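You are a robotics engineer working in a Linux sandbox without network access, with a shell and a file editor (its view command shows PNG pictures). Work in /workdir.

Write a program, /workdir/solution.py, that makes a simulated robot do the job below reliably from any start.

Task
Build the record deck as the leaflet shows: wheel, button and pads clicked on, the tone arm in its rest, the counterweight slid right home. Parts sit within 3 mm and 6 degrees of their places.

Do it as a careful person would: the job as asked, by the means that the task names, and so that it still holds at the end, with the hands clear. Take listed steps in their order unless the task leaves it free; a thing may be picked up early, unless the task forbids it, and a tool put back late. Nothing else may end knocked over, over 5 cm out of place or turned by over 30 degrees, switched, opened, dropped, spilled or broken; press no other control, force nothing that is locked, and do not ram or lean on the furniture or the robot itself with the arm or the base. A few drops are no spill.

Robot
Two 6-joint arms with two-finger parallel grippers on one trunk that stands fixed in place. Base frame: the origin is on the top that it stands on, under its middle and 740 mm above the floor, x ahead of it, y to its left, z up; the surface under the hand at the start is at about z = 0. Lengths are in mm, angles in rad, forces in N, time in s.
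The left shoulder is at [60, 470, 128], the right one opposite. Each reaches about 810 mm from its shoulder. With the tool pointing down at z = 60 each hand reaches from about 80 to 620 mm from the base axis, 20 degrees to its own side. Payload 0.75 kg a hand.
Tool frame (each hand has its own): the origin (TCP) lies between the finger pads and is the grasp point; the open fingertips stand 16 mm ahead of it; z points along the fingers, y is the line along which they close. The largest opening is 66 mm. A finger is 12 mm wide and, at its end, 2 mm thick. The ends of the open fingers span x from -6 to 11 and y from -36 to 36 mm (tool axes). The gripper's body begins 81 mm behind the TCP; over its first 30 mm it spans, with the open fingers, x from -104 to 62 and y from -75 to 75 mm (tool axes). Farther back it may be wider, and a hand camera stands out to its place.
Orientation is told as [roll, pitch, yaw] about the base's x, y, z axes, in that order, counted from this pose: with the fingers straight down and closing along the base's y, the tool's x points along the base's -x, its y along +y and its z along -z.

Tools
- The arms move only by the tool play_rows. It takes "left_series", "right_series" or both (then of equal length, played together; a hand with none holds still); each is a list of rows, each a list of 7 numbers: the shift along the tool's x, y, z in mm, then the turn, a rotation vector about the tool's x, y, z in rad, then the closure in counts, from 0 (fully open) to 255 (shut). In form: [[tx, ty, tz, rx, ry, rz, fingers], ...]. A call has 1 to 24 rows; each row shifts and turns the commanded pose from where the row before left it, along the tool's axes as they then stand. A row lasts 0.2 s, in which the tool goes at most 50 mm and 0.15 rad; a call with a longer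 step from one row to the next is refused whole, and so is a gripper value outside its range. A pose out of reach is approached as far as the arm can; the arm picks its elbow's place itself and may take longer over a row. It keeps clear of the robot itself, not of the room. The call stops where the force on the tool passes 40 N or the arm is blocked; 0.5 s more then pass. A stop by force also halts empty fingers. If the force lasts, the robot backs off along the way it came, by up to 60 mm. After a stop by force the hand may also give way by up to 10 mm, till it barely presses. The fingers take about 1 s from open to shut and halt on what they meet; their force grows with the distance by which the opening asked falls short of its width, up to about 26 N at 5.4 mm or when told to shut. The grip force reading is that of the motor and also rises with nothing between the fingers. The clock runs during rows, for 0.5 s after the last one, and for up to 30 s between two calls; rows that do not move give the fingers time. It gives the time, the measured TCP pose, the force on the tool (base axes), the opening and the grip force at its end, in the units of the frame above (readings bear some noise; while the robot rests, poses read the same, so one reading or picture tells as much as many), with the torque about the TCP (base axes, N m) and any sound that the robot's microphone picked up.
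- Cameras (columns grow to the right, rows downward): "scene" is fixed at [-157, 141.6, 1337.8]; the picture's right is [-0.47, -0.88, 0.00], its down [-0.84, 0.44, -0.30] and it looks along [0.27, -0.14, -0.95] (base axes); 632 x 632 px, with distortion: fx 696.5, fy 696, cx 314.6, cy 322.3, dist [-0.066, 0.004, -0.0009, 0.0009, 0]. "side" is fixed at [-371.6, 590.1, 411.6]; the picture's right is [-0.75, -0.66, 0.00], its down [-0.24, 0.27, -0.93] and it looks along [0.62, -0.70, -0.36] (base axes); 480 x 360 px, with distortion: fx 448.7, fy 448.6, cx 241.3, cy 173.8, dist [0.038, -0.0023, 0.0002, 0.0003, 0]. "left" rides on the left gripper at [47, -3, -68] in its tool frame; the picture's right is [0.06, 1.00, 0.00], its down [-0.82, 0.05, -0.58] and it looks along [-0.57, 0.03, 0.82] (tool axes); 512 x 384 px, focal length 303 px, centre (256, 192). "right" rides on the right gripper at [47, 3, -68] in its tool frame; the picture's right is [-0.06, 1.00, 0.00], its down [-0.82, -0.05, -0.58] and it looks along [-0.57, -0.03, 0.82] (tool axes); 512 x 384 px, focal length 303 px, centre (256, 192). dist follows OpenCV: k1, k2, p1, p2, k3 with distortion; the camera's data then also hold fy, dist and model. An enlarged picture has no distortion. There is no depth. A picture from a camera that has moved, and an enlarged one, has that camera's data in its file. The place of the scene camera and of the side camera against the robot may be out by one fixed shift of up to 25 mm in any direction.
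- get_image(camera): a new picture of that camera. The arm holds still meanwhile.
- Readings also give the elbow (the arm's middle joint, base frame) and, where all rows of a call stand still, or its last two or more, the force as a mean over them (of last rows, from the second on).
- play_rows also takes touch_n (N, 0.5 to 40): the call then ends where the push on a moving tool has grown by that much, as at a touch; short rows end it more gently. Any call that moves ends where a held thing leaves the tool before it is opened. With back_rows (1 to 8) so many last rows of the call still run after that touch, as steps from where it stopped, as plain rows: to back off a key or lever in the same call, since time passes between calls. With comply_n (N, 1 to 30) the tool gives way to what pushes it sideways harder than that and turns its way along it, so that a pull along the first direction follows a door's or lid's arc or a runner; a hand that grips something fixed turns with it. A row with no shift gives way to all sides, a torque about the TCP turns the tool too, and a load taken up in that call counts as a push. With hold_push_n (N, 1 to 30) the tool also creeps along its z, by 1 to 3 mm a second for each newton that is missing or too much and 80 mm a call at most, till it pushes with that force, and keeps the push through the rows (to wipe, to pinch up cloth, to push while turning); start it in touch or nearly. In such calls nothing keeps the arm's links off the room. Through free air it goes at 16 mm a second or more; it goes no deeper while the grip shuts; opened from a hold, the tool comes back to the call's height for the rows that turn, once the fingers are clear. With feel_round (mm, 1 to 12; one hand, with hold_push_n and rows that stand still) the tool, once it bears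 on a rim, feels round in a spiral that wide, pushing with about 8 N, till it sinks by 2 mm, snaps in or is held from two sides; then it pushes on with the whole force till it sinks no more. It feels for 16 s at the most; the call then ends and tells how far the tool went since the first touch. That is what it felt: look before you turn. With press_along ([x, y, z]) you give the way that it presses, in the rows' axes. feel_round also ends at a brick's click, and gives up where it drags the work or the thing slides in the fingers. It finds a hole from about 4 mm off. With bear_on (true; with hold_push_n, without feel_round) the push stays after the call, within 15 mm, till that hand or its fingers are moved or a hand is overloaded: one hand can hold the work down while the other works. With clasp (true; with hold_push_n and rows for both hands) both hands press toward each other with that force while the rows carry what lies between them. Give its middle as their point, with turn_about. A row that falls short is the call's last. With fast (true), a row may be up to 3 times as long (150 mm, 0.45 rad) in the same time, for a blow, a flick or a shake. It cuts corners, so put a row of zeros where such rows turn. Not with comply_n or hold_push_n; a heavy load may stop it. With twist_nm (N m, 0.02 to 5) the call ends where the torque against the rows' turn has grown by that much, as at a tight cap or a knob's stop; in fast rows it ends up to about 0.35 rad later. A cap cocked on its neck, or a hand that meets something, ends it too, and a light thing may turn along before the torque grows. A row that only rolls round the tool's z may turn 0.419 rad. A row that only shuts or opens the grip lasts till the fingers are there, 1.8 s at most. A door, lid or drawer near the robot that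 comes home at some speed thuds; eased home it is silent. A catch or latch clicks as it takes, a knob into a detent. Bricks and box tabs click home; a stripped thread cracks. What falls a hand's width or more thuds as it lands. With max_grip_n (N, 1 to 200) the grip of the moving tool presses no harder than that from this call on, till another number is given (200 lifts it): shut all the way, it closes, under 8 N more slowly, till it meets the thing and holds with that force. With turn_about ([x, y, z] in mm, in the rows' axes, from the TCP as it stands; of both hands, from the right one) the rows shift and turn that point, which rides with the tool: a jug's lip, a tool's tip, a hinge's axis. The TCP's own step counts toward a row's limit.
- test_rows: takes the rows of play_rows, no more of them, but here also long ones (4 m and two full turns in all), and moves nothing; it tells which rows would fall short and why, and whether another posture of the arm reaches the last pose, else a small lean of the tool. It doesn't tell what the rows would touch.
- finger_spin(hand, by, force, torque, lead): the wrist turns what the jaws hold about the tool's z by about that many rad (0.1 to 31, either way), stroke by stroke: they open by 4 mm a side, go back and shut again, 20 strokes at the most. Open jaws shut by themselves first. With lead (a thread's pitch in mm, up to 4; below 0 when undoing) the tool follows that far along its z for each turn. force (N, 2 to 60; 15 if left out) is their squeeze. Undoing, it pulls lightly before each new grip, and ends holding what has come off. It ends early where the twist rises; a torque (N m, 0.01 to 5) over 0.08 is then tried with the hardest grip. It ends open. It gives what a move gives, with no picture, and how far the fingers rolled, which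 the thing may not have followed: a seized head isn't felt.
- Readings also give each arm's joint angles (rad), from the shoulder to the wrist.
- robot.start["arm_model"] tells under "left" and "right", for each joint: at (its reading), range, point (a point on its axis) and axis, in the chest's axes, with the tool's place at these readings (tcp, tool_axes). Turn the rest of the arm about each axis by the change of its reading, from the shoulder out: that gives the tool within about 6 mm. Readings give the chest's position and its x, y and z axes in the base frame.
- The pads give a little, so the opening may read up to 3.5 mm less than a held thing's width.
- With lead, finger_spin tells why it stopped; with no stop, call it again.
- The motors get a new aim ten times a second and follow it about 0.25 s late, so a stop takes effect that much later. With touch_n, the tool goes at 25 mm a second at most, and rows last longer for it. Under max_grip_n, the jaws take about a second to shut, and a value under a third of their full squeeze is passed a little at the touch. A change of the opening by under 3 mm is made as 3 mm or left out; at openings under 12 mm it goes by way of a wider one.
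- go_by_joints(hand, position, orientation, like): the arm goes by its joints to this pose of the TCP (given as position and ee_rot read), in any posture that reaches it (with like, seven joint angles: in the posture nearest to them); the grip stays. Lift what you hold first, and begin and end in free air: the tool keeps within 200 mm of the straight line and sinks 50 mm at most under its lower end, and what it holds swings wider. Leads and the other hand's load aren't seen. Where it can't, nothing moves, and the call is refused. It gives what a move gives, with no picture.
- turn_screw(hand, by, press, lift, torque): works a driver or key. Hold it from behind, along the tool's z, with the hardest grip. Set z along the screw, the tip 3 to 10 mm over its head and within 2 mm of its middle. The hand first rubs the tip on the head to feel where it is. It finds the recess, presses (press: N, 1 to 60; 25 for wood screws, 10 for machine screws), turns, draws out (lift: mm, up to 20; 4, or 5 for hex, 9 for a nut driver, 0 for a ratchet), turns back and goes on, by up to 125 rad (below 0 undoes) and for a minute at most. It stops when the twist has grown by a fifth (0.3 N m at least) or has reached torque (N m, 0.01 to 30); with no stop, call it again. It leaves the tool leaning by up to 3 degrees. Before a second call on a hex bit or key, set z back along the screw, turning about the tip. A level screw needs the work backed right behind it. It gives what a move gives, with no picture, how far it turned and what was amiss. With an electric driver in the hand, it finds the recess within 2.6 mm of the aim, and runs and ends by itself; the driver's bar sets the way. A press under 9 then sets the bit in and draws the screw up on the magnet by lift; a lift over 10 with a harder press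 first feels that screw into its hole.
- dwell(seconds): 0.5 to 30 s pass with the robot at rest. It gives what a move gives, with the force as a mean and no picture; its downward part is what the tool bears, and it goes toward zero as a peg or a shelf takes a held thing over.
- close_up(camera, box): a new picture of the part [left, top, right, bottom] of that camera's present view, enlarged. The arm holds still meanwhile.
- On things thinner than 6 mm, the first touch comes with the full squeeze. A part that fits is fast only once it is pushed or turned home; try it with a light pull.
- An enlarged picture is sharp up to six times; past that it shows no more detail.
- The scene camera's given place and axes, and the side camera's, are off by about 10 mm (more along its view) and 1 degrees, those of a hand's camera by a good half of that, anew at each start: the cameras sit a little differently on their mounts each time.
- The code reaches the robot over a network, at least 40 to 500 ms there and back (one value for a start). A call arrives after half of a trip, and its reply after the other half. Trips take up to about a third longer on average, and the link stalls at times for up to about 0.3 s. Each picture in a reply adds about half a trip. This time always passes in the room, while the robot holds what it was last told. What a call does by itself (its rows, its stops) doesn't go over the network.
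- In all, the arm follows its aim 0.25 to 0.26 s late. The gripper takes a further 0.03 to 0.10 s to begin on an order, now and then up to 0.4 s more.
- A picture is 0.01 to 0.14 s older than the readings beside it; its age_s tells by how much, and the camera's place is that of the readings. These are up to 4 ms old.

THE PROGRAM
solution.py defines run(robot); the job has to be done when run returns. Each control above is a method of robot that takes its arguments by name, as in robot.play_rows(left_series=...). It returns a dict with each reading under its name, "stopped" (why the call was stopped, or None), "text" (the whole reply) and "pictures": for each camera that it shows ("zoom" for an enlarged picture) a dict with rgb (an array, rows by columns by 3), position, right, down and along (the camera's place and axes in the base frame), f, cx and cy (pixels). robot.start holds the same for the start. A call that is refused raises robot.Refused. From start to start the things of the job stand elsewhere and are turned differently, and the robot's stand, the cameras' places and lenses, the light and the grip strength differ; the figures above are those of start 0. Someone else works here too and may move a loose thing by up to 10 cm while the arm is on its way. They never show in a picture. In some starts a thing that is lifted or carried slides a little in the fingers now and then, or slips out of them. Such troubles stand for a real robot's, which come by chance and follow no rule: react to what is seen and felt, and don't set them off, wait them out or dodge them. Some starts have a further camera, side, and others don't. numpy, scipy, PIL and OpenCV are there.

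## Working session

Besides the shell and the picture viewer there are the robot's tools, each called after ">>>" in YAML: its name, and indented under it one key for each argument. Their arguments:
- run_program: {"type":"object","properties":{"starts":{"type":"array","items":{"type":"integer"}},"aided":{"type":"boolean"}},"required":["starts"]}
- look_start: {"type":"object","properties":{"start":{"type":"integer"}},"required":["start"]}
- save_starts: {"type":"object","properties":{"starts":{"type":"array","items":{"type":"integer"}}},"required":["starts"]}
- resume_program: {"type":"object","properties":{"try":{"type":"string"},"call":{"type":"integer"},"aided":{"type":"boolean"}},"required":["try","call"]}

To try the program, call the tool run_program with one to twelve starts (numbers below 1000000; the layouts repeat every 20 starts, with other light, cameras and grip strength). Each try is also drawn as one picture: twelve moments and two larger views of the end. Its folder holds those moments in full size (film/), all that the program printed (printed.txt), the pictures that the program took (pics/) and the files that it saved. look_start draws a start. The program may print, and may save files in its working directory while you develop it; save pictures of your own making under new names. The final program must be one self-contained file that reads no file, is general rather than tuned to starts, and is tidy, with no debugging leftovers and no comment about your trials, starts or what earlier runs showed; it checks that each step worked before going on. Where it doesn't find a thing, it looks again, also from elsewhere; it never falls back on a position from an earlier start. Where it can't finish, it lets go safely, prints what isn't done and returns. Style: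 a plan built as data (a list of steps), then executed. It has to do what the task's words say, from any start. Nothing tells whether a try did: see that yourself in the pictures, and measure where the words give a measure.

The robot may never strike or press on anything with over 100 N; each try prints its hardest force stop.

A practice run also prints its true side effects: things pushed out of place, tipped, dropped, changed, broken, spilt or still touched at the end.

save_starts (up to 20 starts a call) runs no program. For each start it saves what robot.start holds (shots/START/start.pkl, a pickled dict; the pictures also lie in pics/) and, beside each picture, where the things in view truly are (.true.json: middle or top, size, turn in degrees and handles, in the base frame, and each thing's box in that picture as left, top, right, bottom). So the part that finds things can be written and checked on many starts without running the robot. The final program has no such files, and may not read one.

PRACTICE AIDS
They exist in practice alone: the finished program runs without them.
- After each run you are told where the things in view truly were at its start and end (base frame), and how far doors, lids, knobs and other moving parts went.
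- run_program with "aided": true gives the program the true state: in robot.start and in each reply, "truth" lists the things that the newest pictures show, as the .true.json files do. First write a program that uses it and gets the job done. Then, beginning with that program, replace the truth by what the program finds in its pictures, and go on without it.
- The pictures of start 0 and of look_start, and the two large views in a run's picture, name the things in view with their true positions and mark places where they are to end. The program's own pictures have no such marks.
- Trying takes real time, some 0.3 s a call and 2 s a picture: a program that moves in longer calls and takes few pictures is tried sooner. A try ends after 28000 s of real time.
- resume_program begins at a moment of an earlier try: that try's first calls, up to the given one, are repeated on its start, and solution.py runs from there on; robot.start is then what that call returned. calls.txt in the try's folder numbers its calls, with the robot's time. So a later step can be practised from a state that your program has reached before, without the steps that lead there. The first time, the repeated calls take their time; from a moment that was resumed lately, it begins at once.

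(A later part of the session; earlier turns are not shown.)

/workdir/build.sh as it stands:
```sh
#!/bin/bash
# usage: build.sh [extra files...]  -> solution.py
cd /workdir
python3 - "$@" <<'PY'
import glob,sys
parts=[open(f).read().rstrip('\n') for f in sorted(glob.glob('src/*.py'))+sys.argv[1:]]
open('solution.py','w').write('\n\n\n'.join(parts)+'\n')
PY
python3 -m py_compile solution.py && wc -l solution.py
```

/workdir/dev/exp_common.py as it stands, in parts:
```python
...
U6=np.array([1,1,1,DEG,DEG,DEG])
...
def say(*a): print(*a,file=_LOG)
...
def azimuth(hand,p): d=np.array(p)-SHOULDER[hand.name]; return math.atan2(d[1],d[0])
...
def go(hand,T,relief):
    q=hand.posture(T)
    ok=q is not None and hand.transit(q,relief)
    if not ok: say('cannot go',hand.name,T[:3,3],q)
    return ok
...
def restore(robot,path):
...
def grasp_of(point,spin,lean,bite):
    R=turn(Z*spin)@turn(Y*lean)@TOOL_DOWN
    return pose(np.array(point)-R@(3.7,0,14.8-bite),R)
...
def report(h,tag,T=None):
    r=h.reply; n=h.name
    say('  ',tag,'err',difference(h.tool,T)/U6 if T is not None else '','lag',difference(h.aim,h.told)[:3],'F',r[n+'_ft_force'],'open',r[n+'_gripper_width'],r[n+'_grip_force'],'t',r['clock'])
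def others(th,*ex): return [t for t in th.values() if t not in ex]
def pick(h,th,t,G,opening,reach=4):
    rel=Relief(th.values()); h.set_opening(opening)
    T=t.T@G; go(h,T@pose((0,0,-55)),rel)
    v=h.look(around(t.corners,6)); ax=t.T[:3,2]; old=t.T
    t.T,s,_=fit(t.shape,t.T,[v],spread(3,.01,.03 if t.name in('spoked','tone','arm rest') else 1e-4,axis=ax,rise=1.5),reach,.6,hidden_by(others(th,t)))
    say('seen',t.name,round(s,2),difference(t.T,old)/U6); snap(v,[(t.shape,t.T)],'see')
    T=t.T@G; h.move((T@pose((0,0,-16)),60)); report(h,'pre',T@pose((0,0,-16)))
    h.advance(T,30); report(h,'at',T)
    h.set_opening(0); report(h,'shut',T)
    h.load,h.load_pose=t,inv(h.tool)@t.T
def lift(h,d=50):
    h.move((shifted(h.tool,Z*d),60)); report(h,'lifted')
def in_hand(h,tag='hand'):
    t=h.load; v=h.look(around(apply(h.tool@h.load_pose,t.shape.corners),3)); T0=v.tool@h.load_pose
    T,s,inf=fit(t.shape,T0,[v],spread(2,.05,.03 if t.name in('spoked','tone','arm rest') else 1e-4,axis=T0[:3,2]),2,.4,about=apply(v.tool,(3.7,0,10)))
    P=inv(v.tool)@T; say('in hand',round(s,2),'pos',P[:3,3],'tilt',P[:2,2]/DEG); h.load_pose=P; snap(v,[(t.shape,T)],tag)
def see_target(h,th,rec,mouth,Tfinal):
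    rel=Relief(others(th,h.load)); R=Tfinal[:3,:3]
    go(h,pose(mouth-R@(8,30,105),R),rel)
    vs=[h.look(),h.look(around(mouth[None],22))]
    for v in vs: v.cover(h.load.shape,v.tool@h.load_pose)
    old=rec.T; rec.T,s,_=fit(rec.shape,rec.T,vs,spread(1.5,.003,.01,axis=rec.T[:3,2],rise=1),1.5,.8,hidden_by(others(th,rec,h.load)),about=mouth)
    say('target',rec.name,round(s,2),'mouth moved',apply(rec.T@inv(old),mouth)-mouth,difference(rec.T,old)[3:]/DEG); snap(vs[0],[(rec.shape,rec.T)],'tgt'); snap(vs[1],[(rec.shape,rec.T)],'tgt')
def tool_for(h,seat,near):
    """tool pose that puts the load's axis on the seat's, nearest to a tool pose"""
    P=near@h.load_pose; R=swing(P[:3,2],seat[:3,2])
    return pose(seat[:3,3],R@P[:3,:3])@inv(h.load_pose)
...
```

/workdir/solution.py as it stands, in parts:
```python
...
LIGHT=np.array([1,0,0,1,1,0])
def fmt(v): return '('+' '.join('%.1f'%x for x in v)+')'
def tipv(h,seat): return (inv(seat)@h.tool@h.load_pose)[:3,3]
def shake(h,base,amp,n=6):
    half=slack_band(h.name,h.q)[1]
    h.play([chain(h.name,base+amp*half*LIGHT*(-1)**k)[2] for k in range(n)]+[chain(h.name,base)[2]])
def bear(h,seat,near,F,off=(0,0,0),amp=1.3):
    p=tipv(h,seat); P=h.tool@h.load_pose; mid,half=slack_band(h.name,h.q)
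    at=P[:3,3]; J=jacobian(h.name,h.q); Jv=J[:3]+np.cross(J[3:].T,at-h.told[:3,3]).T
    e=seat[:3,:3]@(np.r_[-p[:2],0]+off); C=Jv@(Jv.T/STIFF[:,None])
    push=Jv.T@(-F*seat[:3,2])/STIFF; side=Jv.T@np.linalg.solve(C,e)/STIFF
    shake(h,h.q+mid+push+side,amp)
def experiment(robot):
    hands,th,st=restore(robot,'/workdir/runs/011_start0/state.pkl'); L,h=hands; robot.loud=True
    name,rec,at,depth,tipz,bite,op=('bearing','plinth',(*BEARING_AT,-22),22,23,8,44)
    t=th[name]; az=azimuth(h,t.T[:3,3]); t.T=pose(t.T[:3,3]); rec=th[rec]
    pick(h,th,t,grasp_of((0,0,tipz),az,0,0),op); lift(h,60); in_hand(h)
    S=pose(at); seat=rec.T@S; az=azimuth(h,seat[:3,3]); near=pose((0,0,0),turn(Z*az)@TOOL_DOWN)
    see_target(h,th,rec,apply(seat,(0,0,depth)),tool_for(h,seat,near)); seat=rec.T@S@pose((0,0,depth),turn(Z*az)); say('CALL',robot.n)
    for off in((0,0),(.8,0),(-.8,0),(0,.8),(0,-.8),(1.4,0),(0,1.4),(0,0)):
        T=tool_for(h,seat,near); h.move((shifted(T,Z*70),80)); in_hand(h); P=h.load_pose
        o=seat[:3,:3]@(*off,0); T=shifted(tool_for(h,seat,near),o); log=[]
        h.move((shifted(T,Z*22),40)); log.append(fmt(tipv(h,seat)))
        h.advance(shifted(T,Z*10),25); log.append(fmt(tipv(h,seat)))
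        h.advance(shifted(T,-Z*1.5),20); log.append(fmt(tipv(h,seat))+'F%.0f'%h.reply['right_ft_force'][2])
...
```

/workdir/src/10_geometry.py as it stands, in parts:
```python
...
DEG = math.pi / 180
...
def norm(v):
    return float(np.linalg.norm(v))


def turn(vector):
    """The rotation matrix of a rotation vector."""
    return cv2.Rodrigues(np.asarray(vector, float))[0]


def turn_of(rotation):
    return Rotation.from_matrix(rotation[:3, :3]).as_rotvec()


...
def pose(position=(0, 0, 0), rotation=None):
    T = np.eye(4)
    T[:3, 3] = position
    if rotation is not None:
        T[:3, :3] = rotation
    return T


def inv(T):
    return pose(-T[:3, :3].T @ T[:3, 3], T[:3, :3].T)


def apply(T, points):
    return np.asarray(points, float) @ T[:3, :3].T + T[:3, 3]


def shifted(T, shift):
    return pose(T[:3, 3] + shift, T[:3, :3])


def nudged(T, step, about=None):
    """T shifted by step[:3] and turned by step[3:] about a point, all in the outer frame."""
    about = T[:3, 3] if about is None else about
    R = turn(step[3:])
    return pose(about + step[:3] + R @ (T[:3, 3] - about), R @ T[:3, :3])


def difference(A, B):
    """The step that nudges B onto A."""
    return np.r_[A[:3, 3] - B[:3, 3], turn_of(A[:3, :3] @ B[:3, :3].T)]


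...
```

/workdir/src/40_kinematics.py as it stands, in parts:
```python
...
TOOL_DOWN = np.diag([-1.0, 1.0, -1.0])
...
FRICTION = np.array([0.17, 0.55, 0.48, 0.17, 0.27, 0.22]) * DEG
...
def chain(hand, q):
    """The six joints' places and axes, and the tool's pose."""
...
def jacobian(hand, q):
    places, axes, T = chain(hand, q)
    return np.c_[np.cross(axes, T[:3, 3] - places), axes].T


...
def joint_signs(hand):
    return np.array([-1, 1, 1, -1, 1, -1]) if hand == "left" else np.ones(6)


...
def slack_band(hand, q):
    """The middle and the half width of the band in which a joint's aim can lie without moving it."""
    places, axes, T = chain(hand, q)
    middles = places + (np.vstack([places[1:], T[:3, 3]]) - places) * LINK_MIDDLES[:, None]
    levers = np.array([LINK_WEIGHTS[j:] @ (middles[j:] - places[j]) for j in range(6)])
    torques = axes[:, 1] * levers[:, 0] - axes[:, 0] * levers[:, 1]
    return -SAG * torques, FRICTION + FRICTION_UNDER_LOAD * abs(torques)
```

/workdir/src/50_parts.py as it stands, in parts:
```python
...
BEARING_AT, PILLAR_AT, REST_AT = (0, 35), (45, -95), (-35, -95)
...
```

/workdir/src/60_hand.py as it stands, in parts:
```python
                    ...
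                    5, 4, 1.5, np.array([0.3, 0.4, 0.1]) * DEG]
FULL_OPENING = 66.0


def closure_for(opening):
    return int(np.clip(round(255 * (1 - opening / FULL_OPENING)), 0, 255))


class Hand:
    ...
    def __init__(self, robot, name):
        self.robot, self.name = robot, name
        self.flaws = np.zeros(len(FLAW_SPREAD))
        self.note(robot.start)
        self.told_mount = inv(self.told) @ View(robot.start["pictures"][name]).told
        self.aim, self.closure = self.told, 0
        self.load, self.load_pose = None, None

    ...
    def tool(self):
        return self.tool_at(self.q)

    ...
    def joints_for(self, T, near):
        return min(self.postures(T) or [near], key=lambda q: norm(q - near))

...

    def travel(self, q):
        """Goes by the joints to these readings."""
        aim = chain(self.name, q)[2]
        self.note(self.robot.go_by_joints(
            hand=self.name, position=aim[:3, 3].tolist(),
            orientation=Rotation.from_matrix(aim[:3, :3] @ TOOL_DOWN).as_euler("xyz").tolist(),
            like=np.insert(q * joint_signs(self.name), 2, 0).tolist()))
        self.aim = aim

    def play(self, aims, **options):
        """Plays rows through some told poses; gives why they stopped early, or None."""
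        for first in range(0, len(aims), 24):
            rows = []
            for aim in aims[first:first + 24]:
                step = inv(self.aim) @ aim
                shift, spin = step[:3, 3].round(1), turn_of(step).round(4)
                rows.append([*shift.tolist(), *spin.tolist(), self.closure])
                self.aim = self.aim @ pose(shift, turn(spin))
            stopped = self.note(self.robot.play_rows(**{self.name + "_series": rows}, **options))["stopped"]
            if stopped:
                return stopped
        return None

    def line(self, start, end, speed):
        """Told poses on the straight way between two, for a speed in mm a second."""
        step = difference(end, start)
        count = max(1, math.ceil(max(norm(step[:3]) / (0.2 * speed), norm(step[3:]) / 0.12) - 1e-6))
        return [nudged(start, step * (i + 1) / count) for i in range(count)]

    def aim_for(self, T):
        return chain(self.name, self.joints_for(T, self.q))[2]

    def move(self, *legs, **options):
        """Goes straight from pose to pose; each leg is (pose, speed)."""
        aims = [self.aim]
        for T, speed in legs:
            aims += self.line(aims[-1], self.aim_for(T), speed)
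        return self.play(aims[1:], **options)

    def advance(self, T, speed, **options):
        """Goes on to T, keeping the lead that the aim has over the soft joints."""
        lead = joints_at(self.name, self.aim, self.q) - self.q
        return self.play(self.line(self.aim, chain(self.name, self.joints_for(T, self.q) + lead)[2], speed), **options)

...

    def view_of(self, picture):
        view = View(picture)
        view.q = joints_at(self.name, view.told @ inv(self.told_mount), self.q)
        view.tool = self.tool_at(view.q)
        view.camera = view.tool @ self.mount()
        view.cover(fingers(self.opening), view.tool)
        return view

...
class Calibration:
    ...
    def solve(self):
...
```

>>> resume_program:
  try: "011_start0"
  call: 30

```text
start 0: the program ran to its end; ended at 105 s after 57 calls; force stops 0; side effects: deck bearing is still touched; picture: runs/020_start0/film.png
truly, at the start (base frame, mm): brass bearing middle [186.0, -220.0, 24.0], turned -107.0 degrees; platter spindle middle [419.0, -274.0, 45.0], turned -104.0 degrees; spoked platter middle [340.0, 250.0, 31.0], turned -90.0 degrees; arm pillar middle [434.0, -340.0, 44.0], turned 39.0 degrees; arm rest middle [395.0, -235.0, 44.0], turned -90.0 degrees; silver tone arm middle [306.0, -375.0, 30.0], turned -90.0 degrees; counterweight middle [357.0, -269.0, 19.0], turned 109.0 degrees; drive wheel middle [131.0, -294.0, 12.0], turned 165.0 degrees; cream start button middle [322.0, -310.0, 17.0], turned -84.0 degrees; red record pad middle [151.0, 316.0, 10.0], turned 73.0 degrees; red record pad middle [42.0, 289.0, 6.0], turned -117.0 degrees; red record pad middle [204.0, 147.0, 14.0], turned -2.0 degrees; record deck plinth middle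 [270.0, -30.0, 26.0], turned -90.0 degrees; leaflet middle [562.0, 11.0, 133.0], turned -90.0 degrees; parts board middle [300.0, -310.0, 17.0], turned -90.0 degrees; parts board middle [300.0, 250.0, 14.0], turned -90.0 degrees
truly, at the end (base frame, mm): brass bearing middle [270.0, 5.0, 35.0], turned -113.0 degrees; platter spindle middle [419.0, -275.0, 45.0], turned -104.0 degrees; spoked platter middle [340.0, 250.0, 31.0], turned -90.0 degrees; arm pillar middle [435.0, -341.0, 44.0], turned 39.0 degrees; arm rest middle [395.0, -236.0, 44.0], turned -90.0 degrees; silver tone arm middle [307.0, -377.0, 30.0], turned -90.0 degrees; counterweight middle [357.0, -270.0, 20.0], turned 110.0 degrees; drive wheel middle [131.0, -294.0, 12.0], turned 165.0 degrees; cream start button middle [322.0, -311.0, 17.0], turned -83.0 degrees; red record pad middle [151.0, 316.0, 10.0], turned 73.0 degrees; red record pad middle [42.0, 289.0, 6.0], turned -117.0 degrees; red record pad middle [204.0, 147.0, 14.0], turned -2.0 degrees; record deck plinth middle [270.0, -30.0, 26.0], turned -90.0 degrees; parts board middle [300.0, 250.0, 14.0], turned -90.0 degrees; leaflet middle [562.0, 11.0, 133.0], turned -90.0 degrees; parts board middle [300.0, -312.0, 17.0], turned -90.0 degrees
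```

```bash
cd /workdir && cut -c1-230 runs/020_start0/log.txt
```

```text
seen bearing 0.68 [-0.75  0.05  0.77 -0.09 -0.08 -0.  ]
   pre err [ 0.48 -0.61  0.99  0.09  0.04 -0.11] lag [-0.47  0.64 -0.98] F [0.9, -0.1, 2.8] open 44.0 0.0 t 46.3
   at err [ 0.27 -0.01 -0.31  0.09  0.04 -0.11] lag [-0.76  0.61 -0.68] F [0.8, 0.7, 3.1] open 44.0 0.0 t 47.5
   shut err [-0.14 -0.2  -1.3   0.04  0.07  0.18] lag [-0.36  0.81  0.32] F [0.2, 0.8, 6.5] open 22.8 25.8 t 48.7
   lifted err  lag [ 2.39  4.86 12.13] F [0.2, 0.5, -3.3] open 22.8 25.8 t 50.3
in hand 0.63 pos [ 2.55 -0.21 36.69] tilt [1.22 0.18]
target plinth 0.67 mouth moved [-0.62  0.33 -0.46] [ 0.03 -0.05 -0.11]
CALL 11
in hand 0.57 pos [ 2.56 -0.2  36.82] tilt [1.16 0.19]
OFF (0, 0) (-3.5 -1.1 3.2) (-1.6 -0.5 2.2) (0.4 0.0 -0.1)F0 (-2.1 0.3 -2.6)F5 (-2.0 0.3 -5.2)F4
in hand 0.61 pos [-1.93 -0.71 36.44] tilt [10.45  1.28]
OFF (0.8, 0) (-1.7 0.7 13.9) (1.7 0.7 10.4) (0.5 -0.2 -3.1)F5 (-0.1 -0.2 -8.0)F2
in hand 0.6 pos [-2.71 -0.51 36.1 ] tilt [11.84  0.82]
OFF (-0.8, 0) (-2.8 -1.6 12.7) (-1.4 -0.1 6.6) (-0.7 0.2 -5.3)F1
in hand 0.59 pos [-3.45 -0.54 35.88] tilt [13.37  0.9 ]
OFF (0, 0.8) (-3.0 0.0 6.1) (-1.3 0.2 0.6) (0.1 0.4 0.3)F2 (-0.6 -0.1 -5.1)F1
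in hand 0.49 pos [-3.75 -0.54 35.68] tilt [14.06  0.88]
OFF (0, -0.8) (-2.8 -0.1 14.4) (0.9 -0.2 9.0) (-0.8 -0.6 -7.0)F2
in hand 0.5 pos [-5.75 -0.6  35.61] tilt [17.59  0.98]
OFF (1.4, 0) (0.9 0.2 -13.3) (-0.9 -0.1 3.8) (1.3 -0.1 -1.0)F-2 (0.5 -0.2 -12.5)F-1
in hand 0.52 pos [-5.63 -0.73 35.35] tilt [17.68  1.27]
OFF (0, 1.4) (0.1 -0.1 -16.7) (-1.5 0.2 -14.3) (-2.3 -0.1 -4.2)F-1 (-1.6 -0.5 -10.6)F2
in hand 0.63 pos [-5.22 -0.53 34.73] tilt [17.67  0.91]
OFF (0, 0) (-2.0 0.1 -13.3) (-2.5 0.1 2.6) (-1.9 0.2 -16.9)F1
calls 57 real 82.43037843704224
```

```bash
cd /workdir && python3 - <<'EOF'
s=open('/workdir/src/60_hand.py').read()
a=s.index("    def travel(self, q):"); b=s.index("    def view_of(self, picture):")
new='''    def travel(self, q):
        """Goes by the joints to these readings."""
        middle, half = slack_band(self.name, q)
        ahead = q + middle + half * np.clip((q - self.q) / FRICTION, -1, 1)
        aim = chain(self.name, ahead)[2]
        self.note(self.robot.go_by_joints(
            hand=self.name, position=aim[:3, 3].tolist(),
            orientation=Rotation.from_matrix(aim[:3, :3] @ TOOL_DOWN).as_euler("xyz").tolist(),
            like=np.insert(ahead * joint_signs(self.name), 2, 0).tolist()))
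        self.aim = aim

    def play(self, aims, **options):
        """Plays rows through some aims for the joints; gives why they stopped early, or None."""
        rows, ends = [], [self.aim]
        for aim in aims:
            way = difference(chain(self.name, aim)[2], ends[-1])
            start, count = ends[-1], 1 + int(max(norm(way[:3]) / 48, norm(way[3:]) / 0.14))
            for k in range(count):
                step = inv(ends[-1]) @ nudged(start, way * (k + 1) / count)
                shift, spin = step[:3, 3].round(1), turn_of(step).round(4)
                rows.append([*shift.tolist(), *spin.tolist(), self.closure])
                ends.append(ends[-1] @ pose(shift, turn(spin)))
        for first in range(0, len(rows), 24):
            reply = self.note(self.robot.play_rows(**{self.name + "_series": rows[first:first + 24]}, **options))
            self.aim = ends[min(first + 24, len(rows))]
            if reply["stopped"]:
                self.aim = self.told
                return reply["stopped"]
        return None

    def move(self, *legs, loose=False, **options):
        """Goes straight from pose to pose; each leg is (pose, speed in mm a second).

        Each joint is led by what its friction will hold back; in a loose move, the light joints
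        are shaken instead, so that they give way to the least push.
        """
        start, path = self.tool, [self.q]
        for end, speed in legs:
            way = difference(end, start)
            count = 1 + int(max(norm(way[:3]) / (0.2 * speed), norm(way[3:]) / 0.12))
            for k in range(count):
                path.append(self.joints_for(nudged(start, way * (k + 1) / count), path[-1]))
            start = end
        aims = []
        for k in [*range(1, len(path)), len(path) - 1]:
            middle, half = slack_band(self.name, path[k])
            ways = np.clip((path[min(k + 1, len(path) - 1)] - path[max(k - 2, 0)]) / (0.25 * FRICTION), -1, 1)
            if loose:
                ways[self.light_joints] = SHAKE * (-1) ** len(aims)
            aims.append(path[k] + middle + self.trim + half * ways)
        return self.play(aims + [path[-1] + middle + self.trim], **options)

    @property
    def light_joints(self):
        """The two joints that best make small sideways corrections."""
        return [3 if abs(math.sin(self.q[4])) > 0.45 else 0, 4]

    def levers(self, point):
        """How a point that rides with the tool moves with each joint."""
        J = jacobian(self.name, self.q)
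        return J[:3] + np.cross(J[3:].T, point - self.tool[:3, 3]).T

    def ease(self, change, rows=6, shake=SHAKE):
        """Changes the posture by a little while the light joints are shaken free of their friction."""
        middle, half = slack_band(self.name, self.q)
        ways, rest = np.sign(change), self.q + middle + self.trim
        aims = []
        for k in range(rows):
            ways[self.light_joints] = shake * (-1) ** k
            aims.append(rest + change * min(1, (k + 1) / (rows - 3)) + half * ways)
        ways[self.light_joints] = 0
        return self.play(aims + [rest + change * (ways == 0)])

    def set_opening(self, opening, **options):
        self.closure = closure_for(opening)
        self.play([self.q + slack_band(self.name, self.q)[0] + self.trim], **options)

'''
s=s[:a]+new+s[b:]
s=s.replace("FULL_OPENING = 66.0\n","FULL_OPENING = 66.0\nSHAKE = 1.3\n").replace("        self.aim, self.closure = self.told, 0\n","        self.aim, self.closure, self.trim = self.told, 0, np.zeros(6)\n")
s=s.replace("return self.play(aims + [rest + change * (ways == 0)])","return self.play(aims + [rest + change])").replace("        ways[self.light_joints] = 0\n","")
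open('/workdir/src/60_hand.py','w').write(s)
s=open('/workdir/dev/exp_common.py').read()
s=s.replace("""h.move((T@pose((0,0,-16)),60)); report(h,'pre',T@pose((0,0,-16)))
    h.advance(T,30); report(h,'at',T)""","""h.move((T@pose((0,0,-16)),60),(T,30)); report(h,'at',T)""")
s=s.replace("""go(h,T@pose((0,0,-55)),rel)
    v=""","""assert go(h,T@pose((0,0,-55)),rel)
    v=""").replace("    go(h,pose(mouth-R@(8,30,105),R),rel)\n","    assert go(h,pose(mouth-R@(8,30,105),R),rel)\n")
s=s.replace("h.move((shifted(h.tool,Z*d),60)); report(h,'lifted')","T=shifted(h.tool,Z*d); h.move((T,60)); report(h,'lifted',T)")
s=s.replace("say('  ',tag,'err',difference(h.tool,T)/U6 if T is not None else '','lag',difference(h.aim,h.told)[:3],'F',r[n+'_ft_force'],'open',r[n+'_gripper_width'],r[n+'_grip_force'],'t',r['clock'])","say('  ',tag,'err',(difference(h.tool,T)/U6).round(1) if T is not None else '','open',r[n+'_gripper_width'])")
s+='''def fmt(v): return '('+' '.join('%.1f'%x for x in v)+')'
def tipv(h,seat): return (inv(seat)@h.tool@h.load_pose)[:3,3]
def insert(h,mouth,near,depth,off=(0,0),stop=None):
    """mouth: frame at the mouth, z out"""
    log=[]; ax=mouth[:3,2]; aim=shifted(mouth,mouth[:3,:3]@(*off,0))
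    def note(t): log.append(t+fmt(tipv(h,mouth))+('F%.0f'%(h.reply[h.name+'_ft_force']@ax) if t in'dbg' else ''))
    T=tool_for(h,aim,near); h.move((shifted(T,ax*25),60),(shifted(T,ax*6),25)); note('h')
    def plan(z):
        P=(h.tool@h.load_pose)[:3,3]; js=[1]+h.light_joints; d=np.zeros(6)
        d[js]=np.linalg.solve(h.levers(P)[:,js],apply(aim,(0,0,z))-P); return d
    for k in range(6):
        p=tipv(h,aim)
        d=plan(p[2]); d[1]=0; want=h.q+d; h.ease(d); note('s'); h.trim[h.light_joints]+=.6*(want-h.q)[h.light_joints]
        if norm(tipv(h,aim)[:2])<.35: break
    h.ease(plan(-4),9); note('d')
    for k in range(3):
        if tipv(h,aim)[2]<-2.6: break
        h.ease(plan(tipv(h,aim)[2]-3),9,1.6+.4*k); note('b')
    z=tipv(h,aim)[2]
    if z<-2.6:
        h.move((shifted(h.tool,mouth[:3,:3]@(np.array([0,0,-(stop or depth+1)])-tipv(h,mouth))),15),loose=True); note('g')
    say('OFF',off,' '.join(log),'trim',h.trim[[0,3,4]]/DEG); return z<-2.6
'''
open('/workdir/dev/exp_common.py','w').write(s)
EOF
cat > dev/exp8.py <<'EOF'
def experiment(robot):
    hands,th,st=restore(robot,'/workdir/runs/011_start0/state.pkl'); L,h=hands; robot.loud=True
    name,rec,at,depth,tipz,bite,op=('bearing','plinth',(*BEARING_AT,-22),22,27,4.5,44); lean=20*DEG
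    t=th[name]; az=azimuth(h,t.T[:3,3]); t.T=pose(t.T[:3,3]); rec=th[rec]
    pick(h,th,t,grasp_of((0,0,tipz),az,-lean,bite),op); lift(h,60); in_hand(h)
    S=pose(at); seat=rec.T@S; az=azimuth(h,seat[:3,3]); near=pose((0,0,0),turn(Z*az)@turn(-Y*lean)@TOOL_DOWN)
    see_target(h,th,rec,apply(seat,(0,0,depth)),tool_for(h,seat,near)); mouth=rec.T@S@pose((0,0,depth),turn(Z*az)); say('CALL',robot.n)
    for off in((0,0),(.8,0),(-.8,0),(0,.8),(0,-.8),(1.4,0),(-1.4,0),(0,1.4),(0,-1.4),(0,0)):
        in_hand(h); insert(h,mouth,near,depth,off,8)
        T=shifted(h.tool,Z*12); h.move((T,20),loose=True); h.move((shifted(T,Z*25),60))
EOF
./build.sh dev/exp_common.py dev/exp8.py
```

```text
1055 solution.py
```

>>> resume_program:
  try: "011_start0"
  call: 30

```text
start 0: the program ran to its end; ended at 401 s after 294 calls; force stops 0; side effects: none; picture: runs/021_start0/film.png
truly, at the start (base frame, mm): brass bearing middle [186.0, -220.0, 24.0], turned -107.0 degrees; platter spindle middle [419.0, -274.0, 45.0], turned -104.0 degrees; spoked platter middle [340.0, 250.0, 31.0], turned -90.0 degrees; arm pillar middle [434.0, -340.0, 44.0], turned 39.0 degrees; arm rest middle [395.0, -235.0, 44.0], turned -90.0 degrees; silver tone arm middle [306.0, -375.0, 30.0], turned -90.0 degrees; counterweight middle [357.0, -269.0, 19.0], turned 109.0 degrees; drive wheel middle [131.0, -294.0, 12.0], turned 165.0 degrees; cream start button middle [322.0, -310.0, 17.0], turned -84.0 degrees; red record pad middle [151.0, 316.0, 10.0], turned 73.0 degrees; red record pad middle [42.0, 289.0, 6.0], turned -117.0 degrees; red record pad middle [204.0, 147.0, 14.0], turned -2.0 degrees; record deck plinth middle [270.0, -30.0, 26.0], turned -90.0 degrees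; leaflet middle [562.0, 11.0, 133.0], turned -90.0 degrees; parts board middle [300.0, -310.0, 17.0], turned -90.0 degrees; parts board middle [300.0, 250.0, 14.0], turned -90.0 degrees
truly, at the end (base frame, mm): brass bearing middle [239.0, -117.0, 54.0], turned -112.0 degrees; platter spindle middle [419.0, -274.0, 45.0], turned -104.0 degrees; spoked platter middle [340.0, 250.0, 31.0], turned -90.0 degrees; arm pillar middle [434.0, -340.0, 44.0], turned 39.0 degrees; arm rest middle [395.0, -235.0, 44.0], turned -90.0 degrees; silver tone arm middle [306.0, -375.0, 30.0], turned -90.0 degrees; counterweight middle [357.0, -269.0, 20.0], turned 109.0 degrees; drive wheel middle [131.0, -294.0, 12.0], turned 165.0 degrees; cream start button middle [322.0, -310.0, 17.0], turned -84.0 degrees; red record pad middle [151.0, 316.0, 10.0], turned 73.0 degrees; red record pad middle [42.0, 289.0, 6.0], turned -117.0 degrees; red record pad middle [204.0, 147.0, 14.0], turned -2.0 degrees; parts board middle [300.0, 250.0, 14.0], turned -90.0 degrees
```

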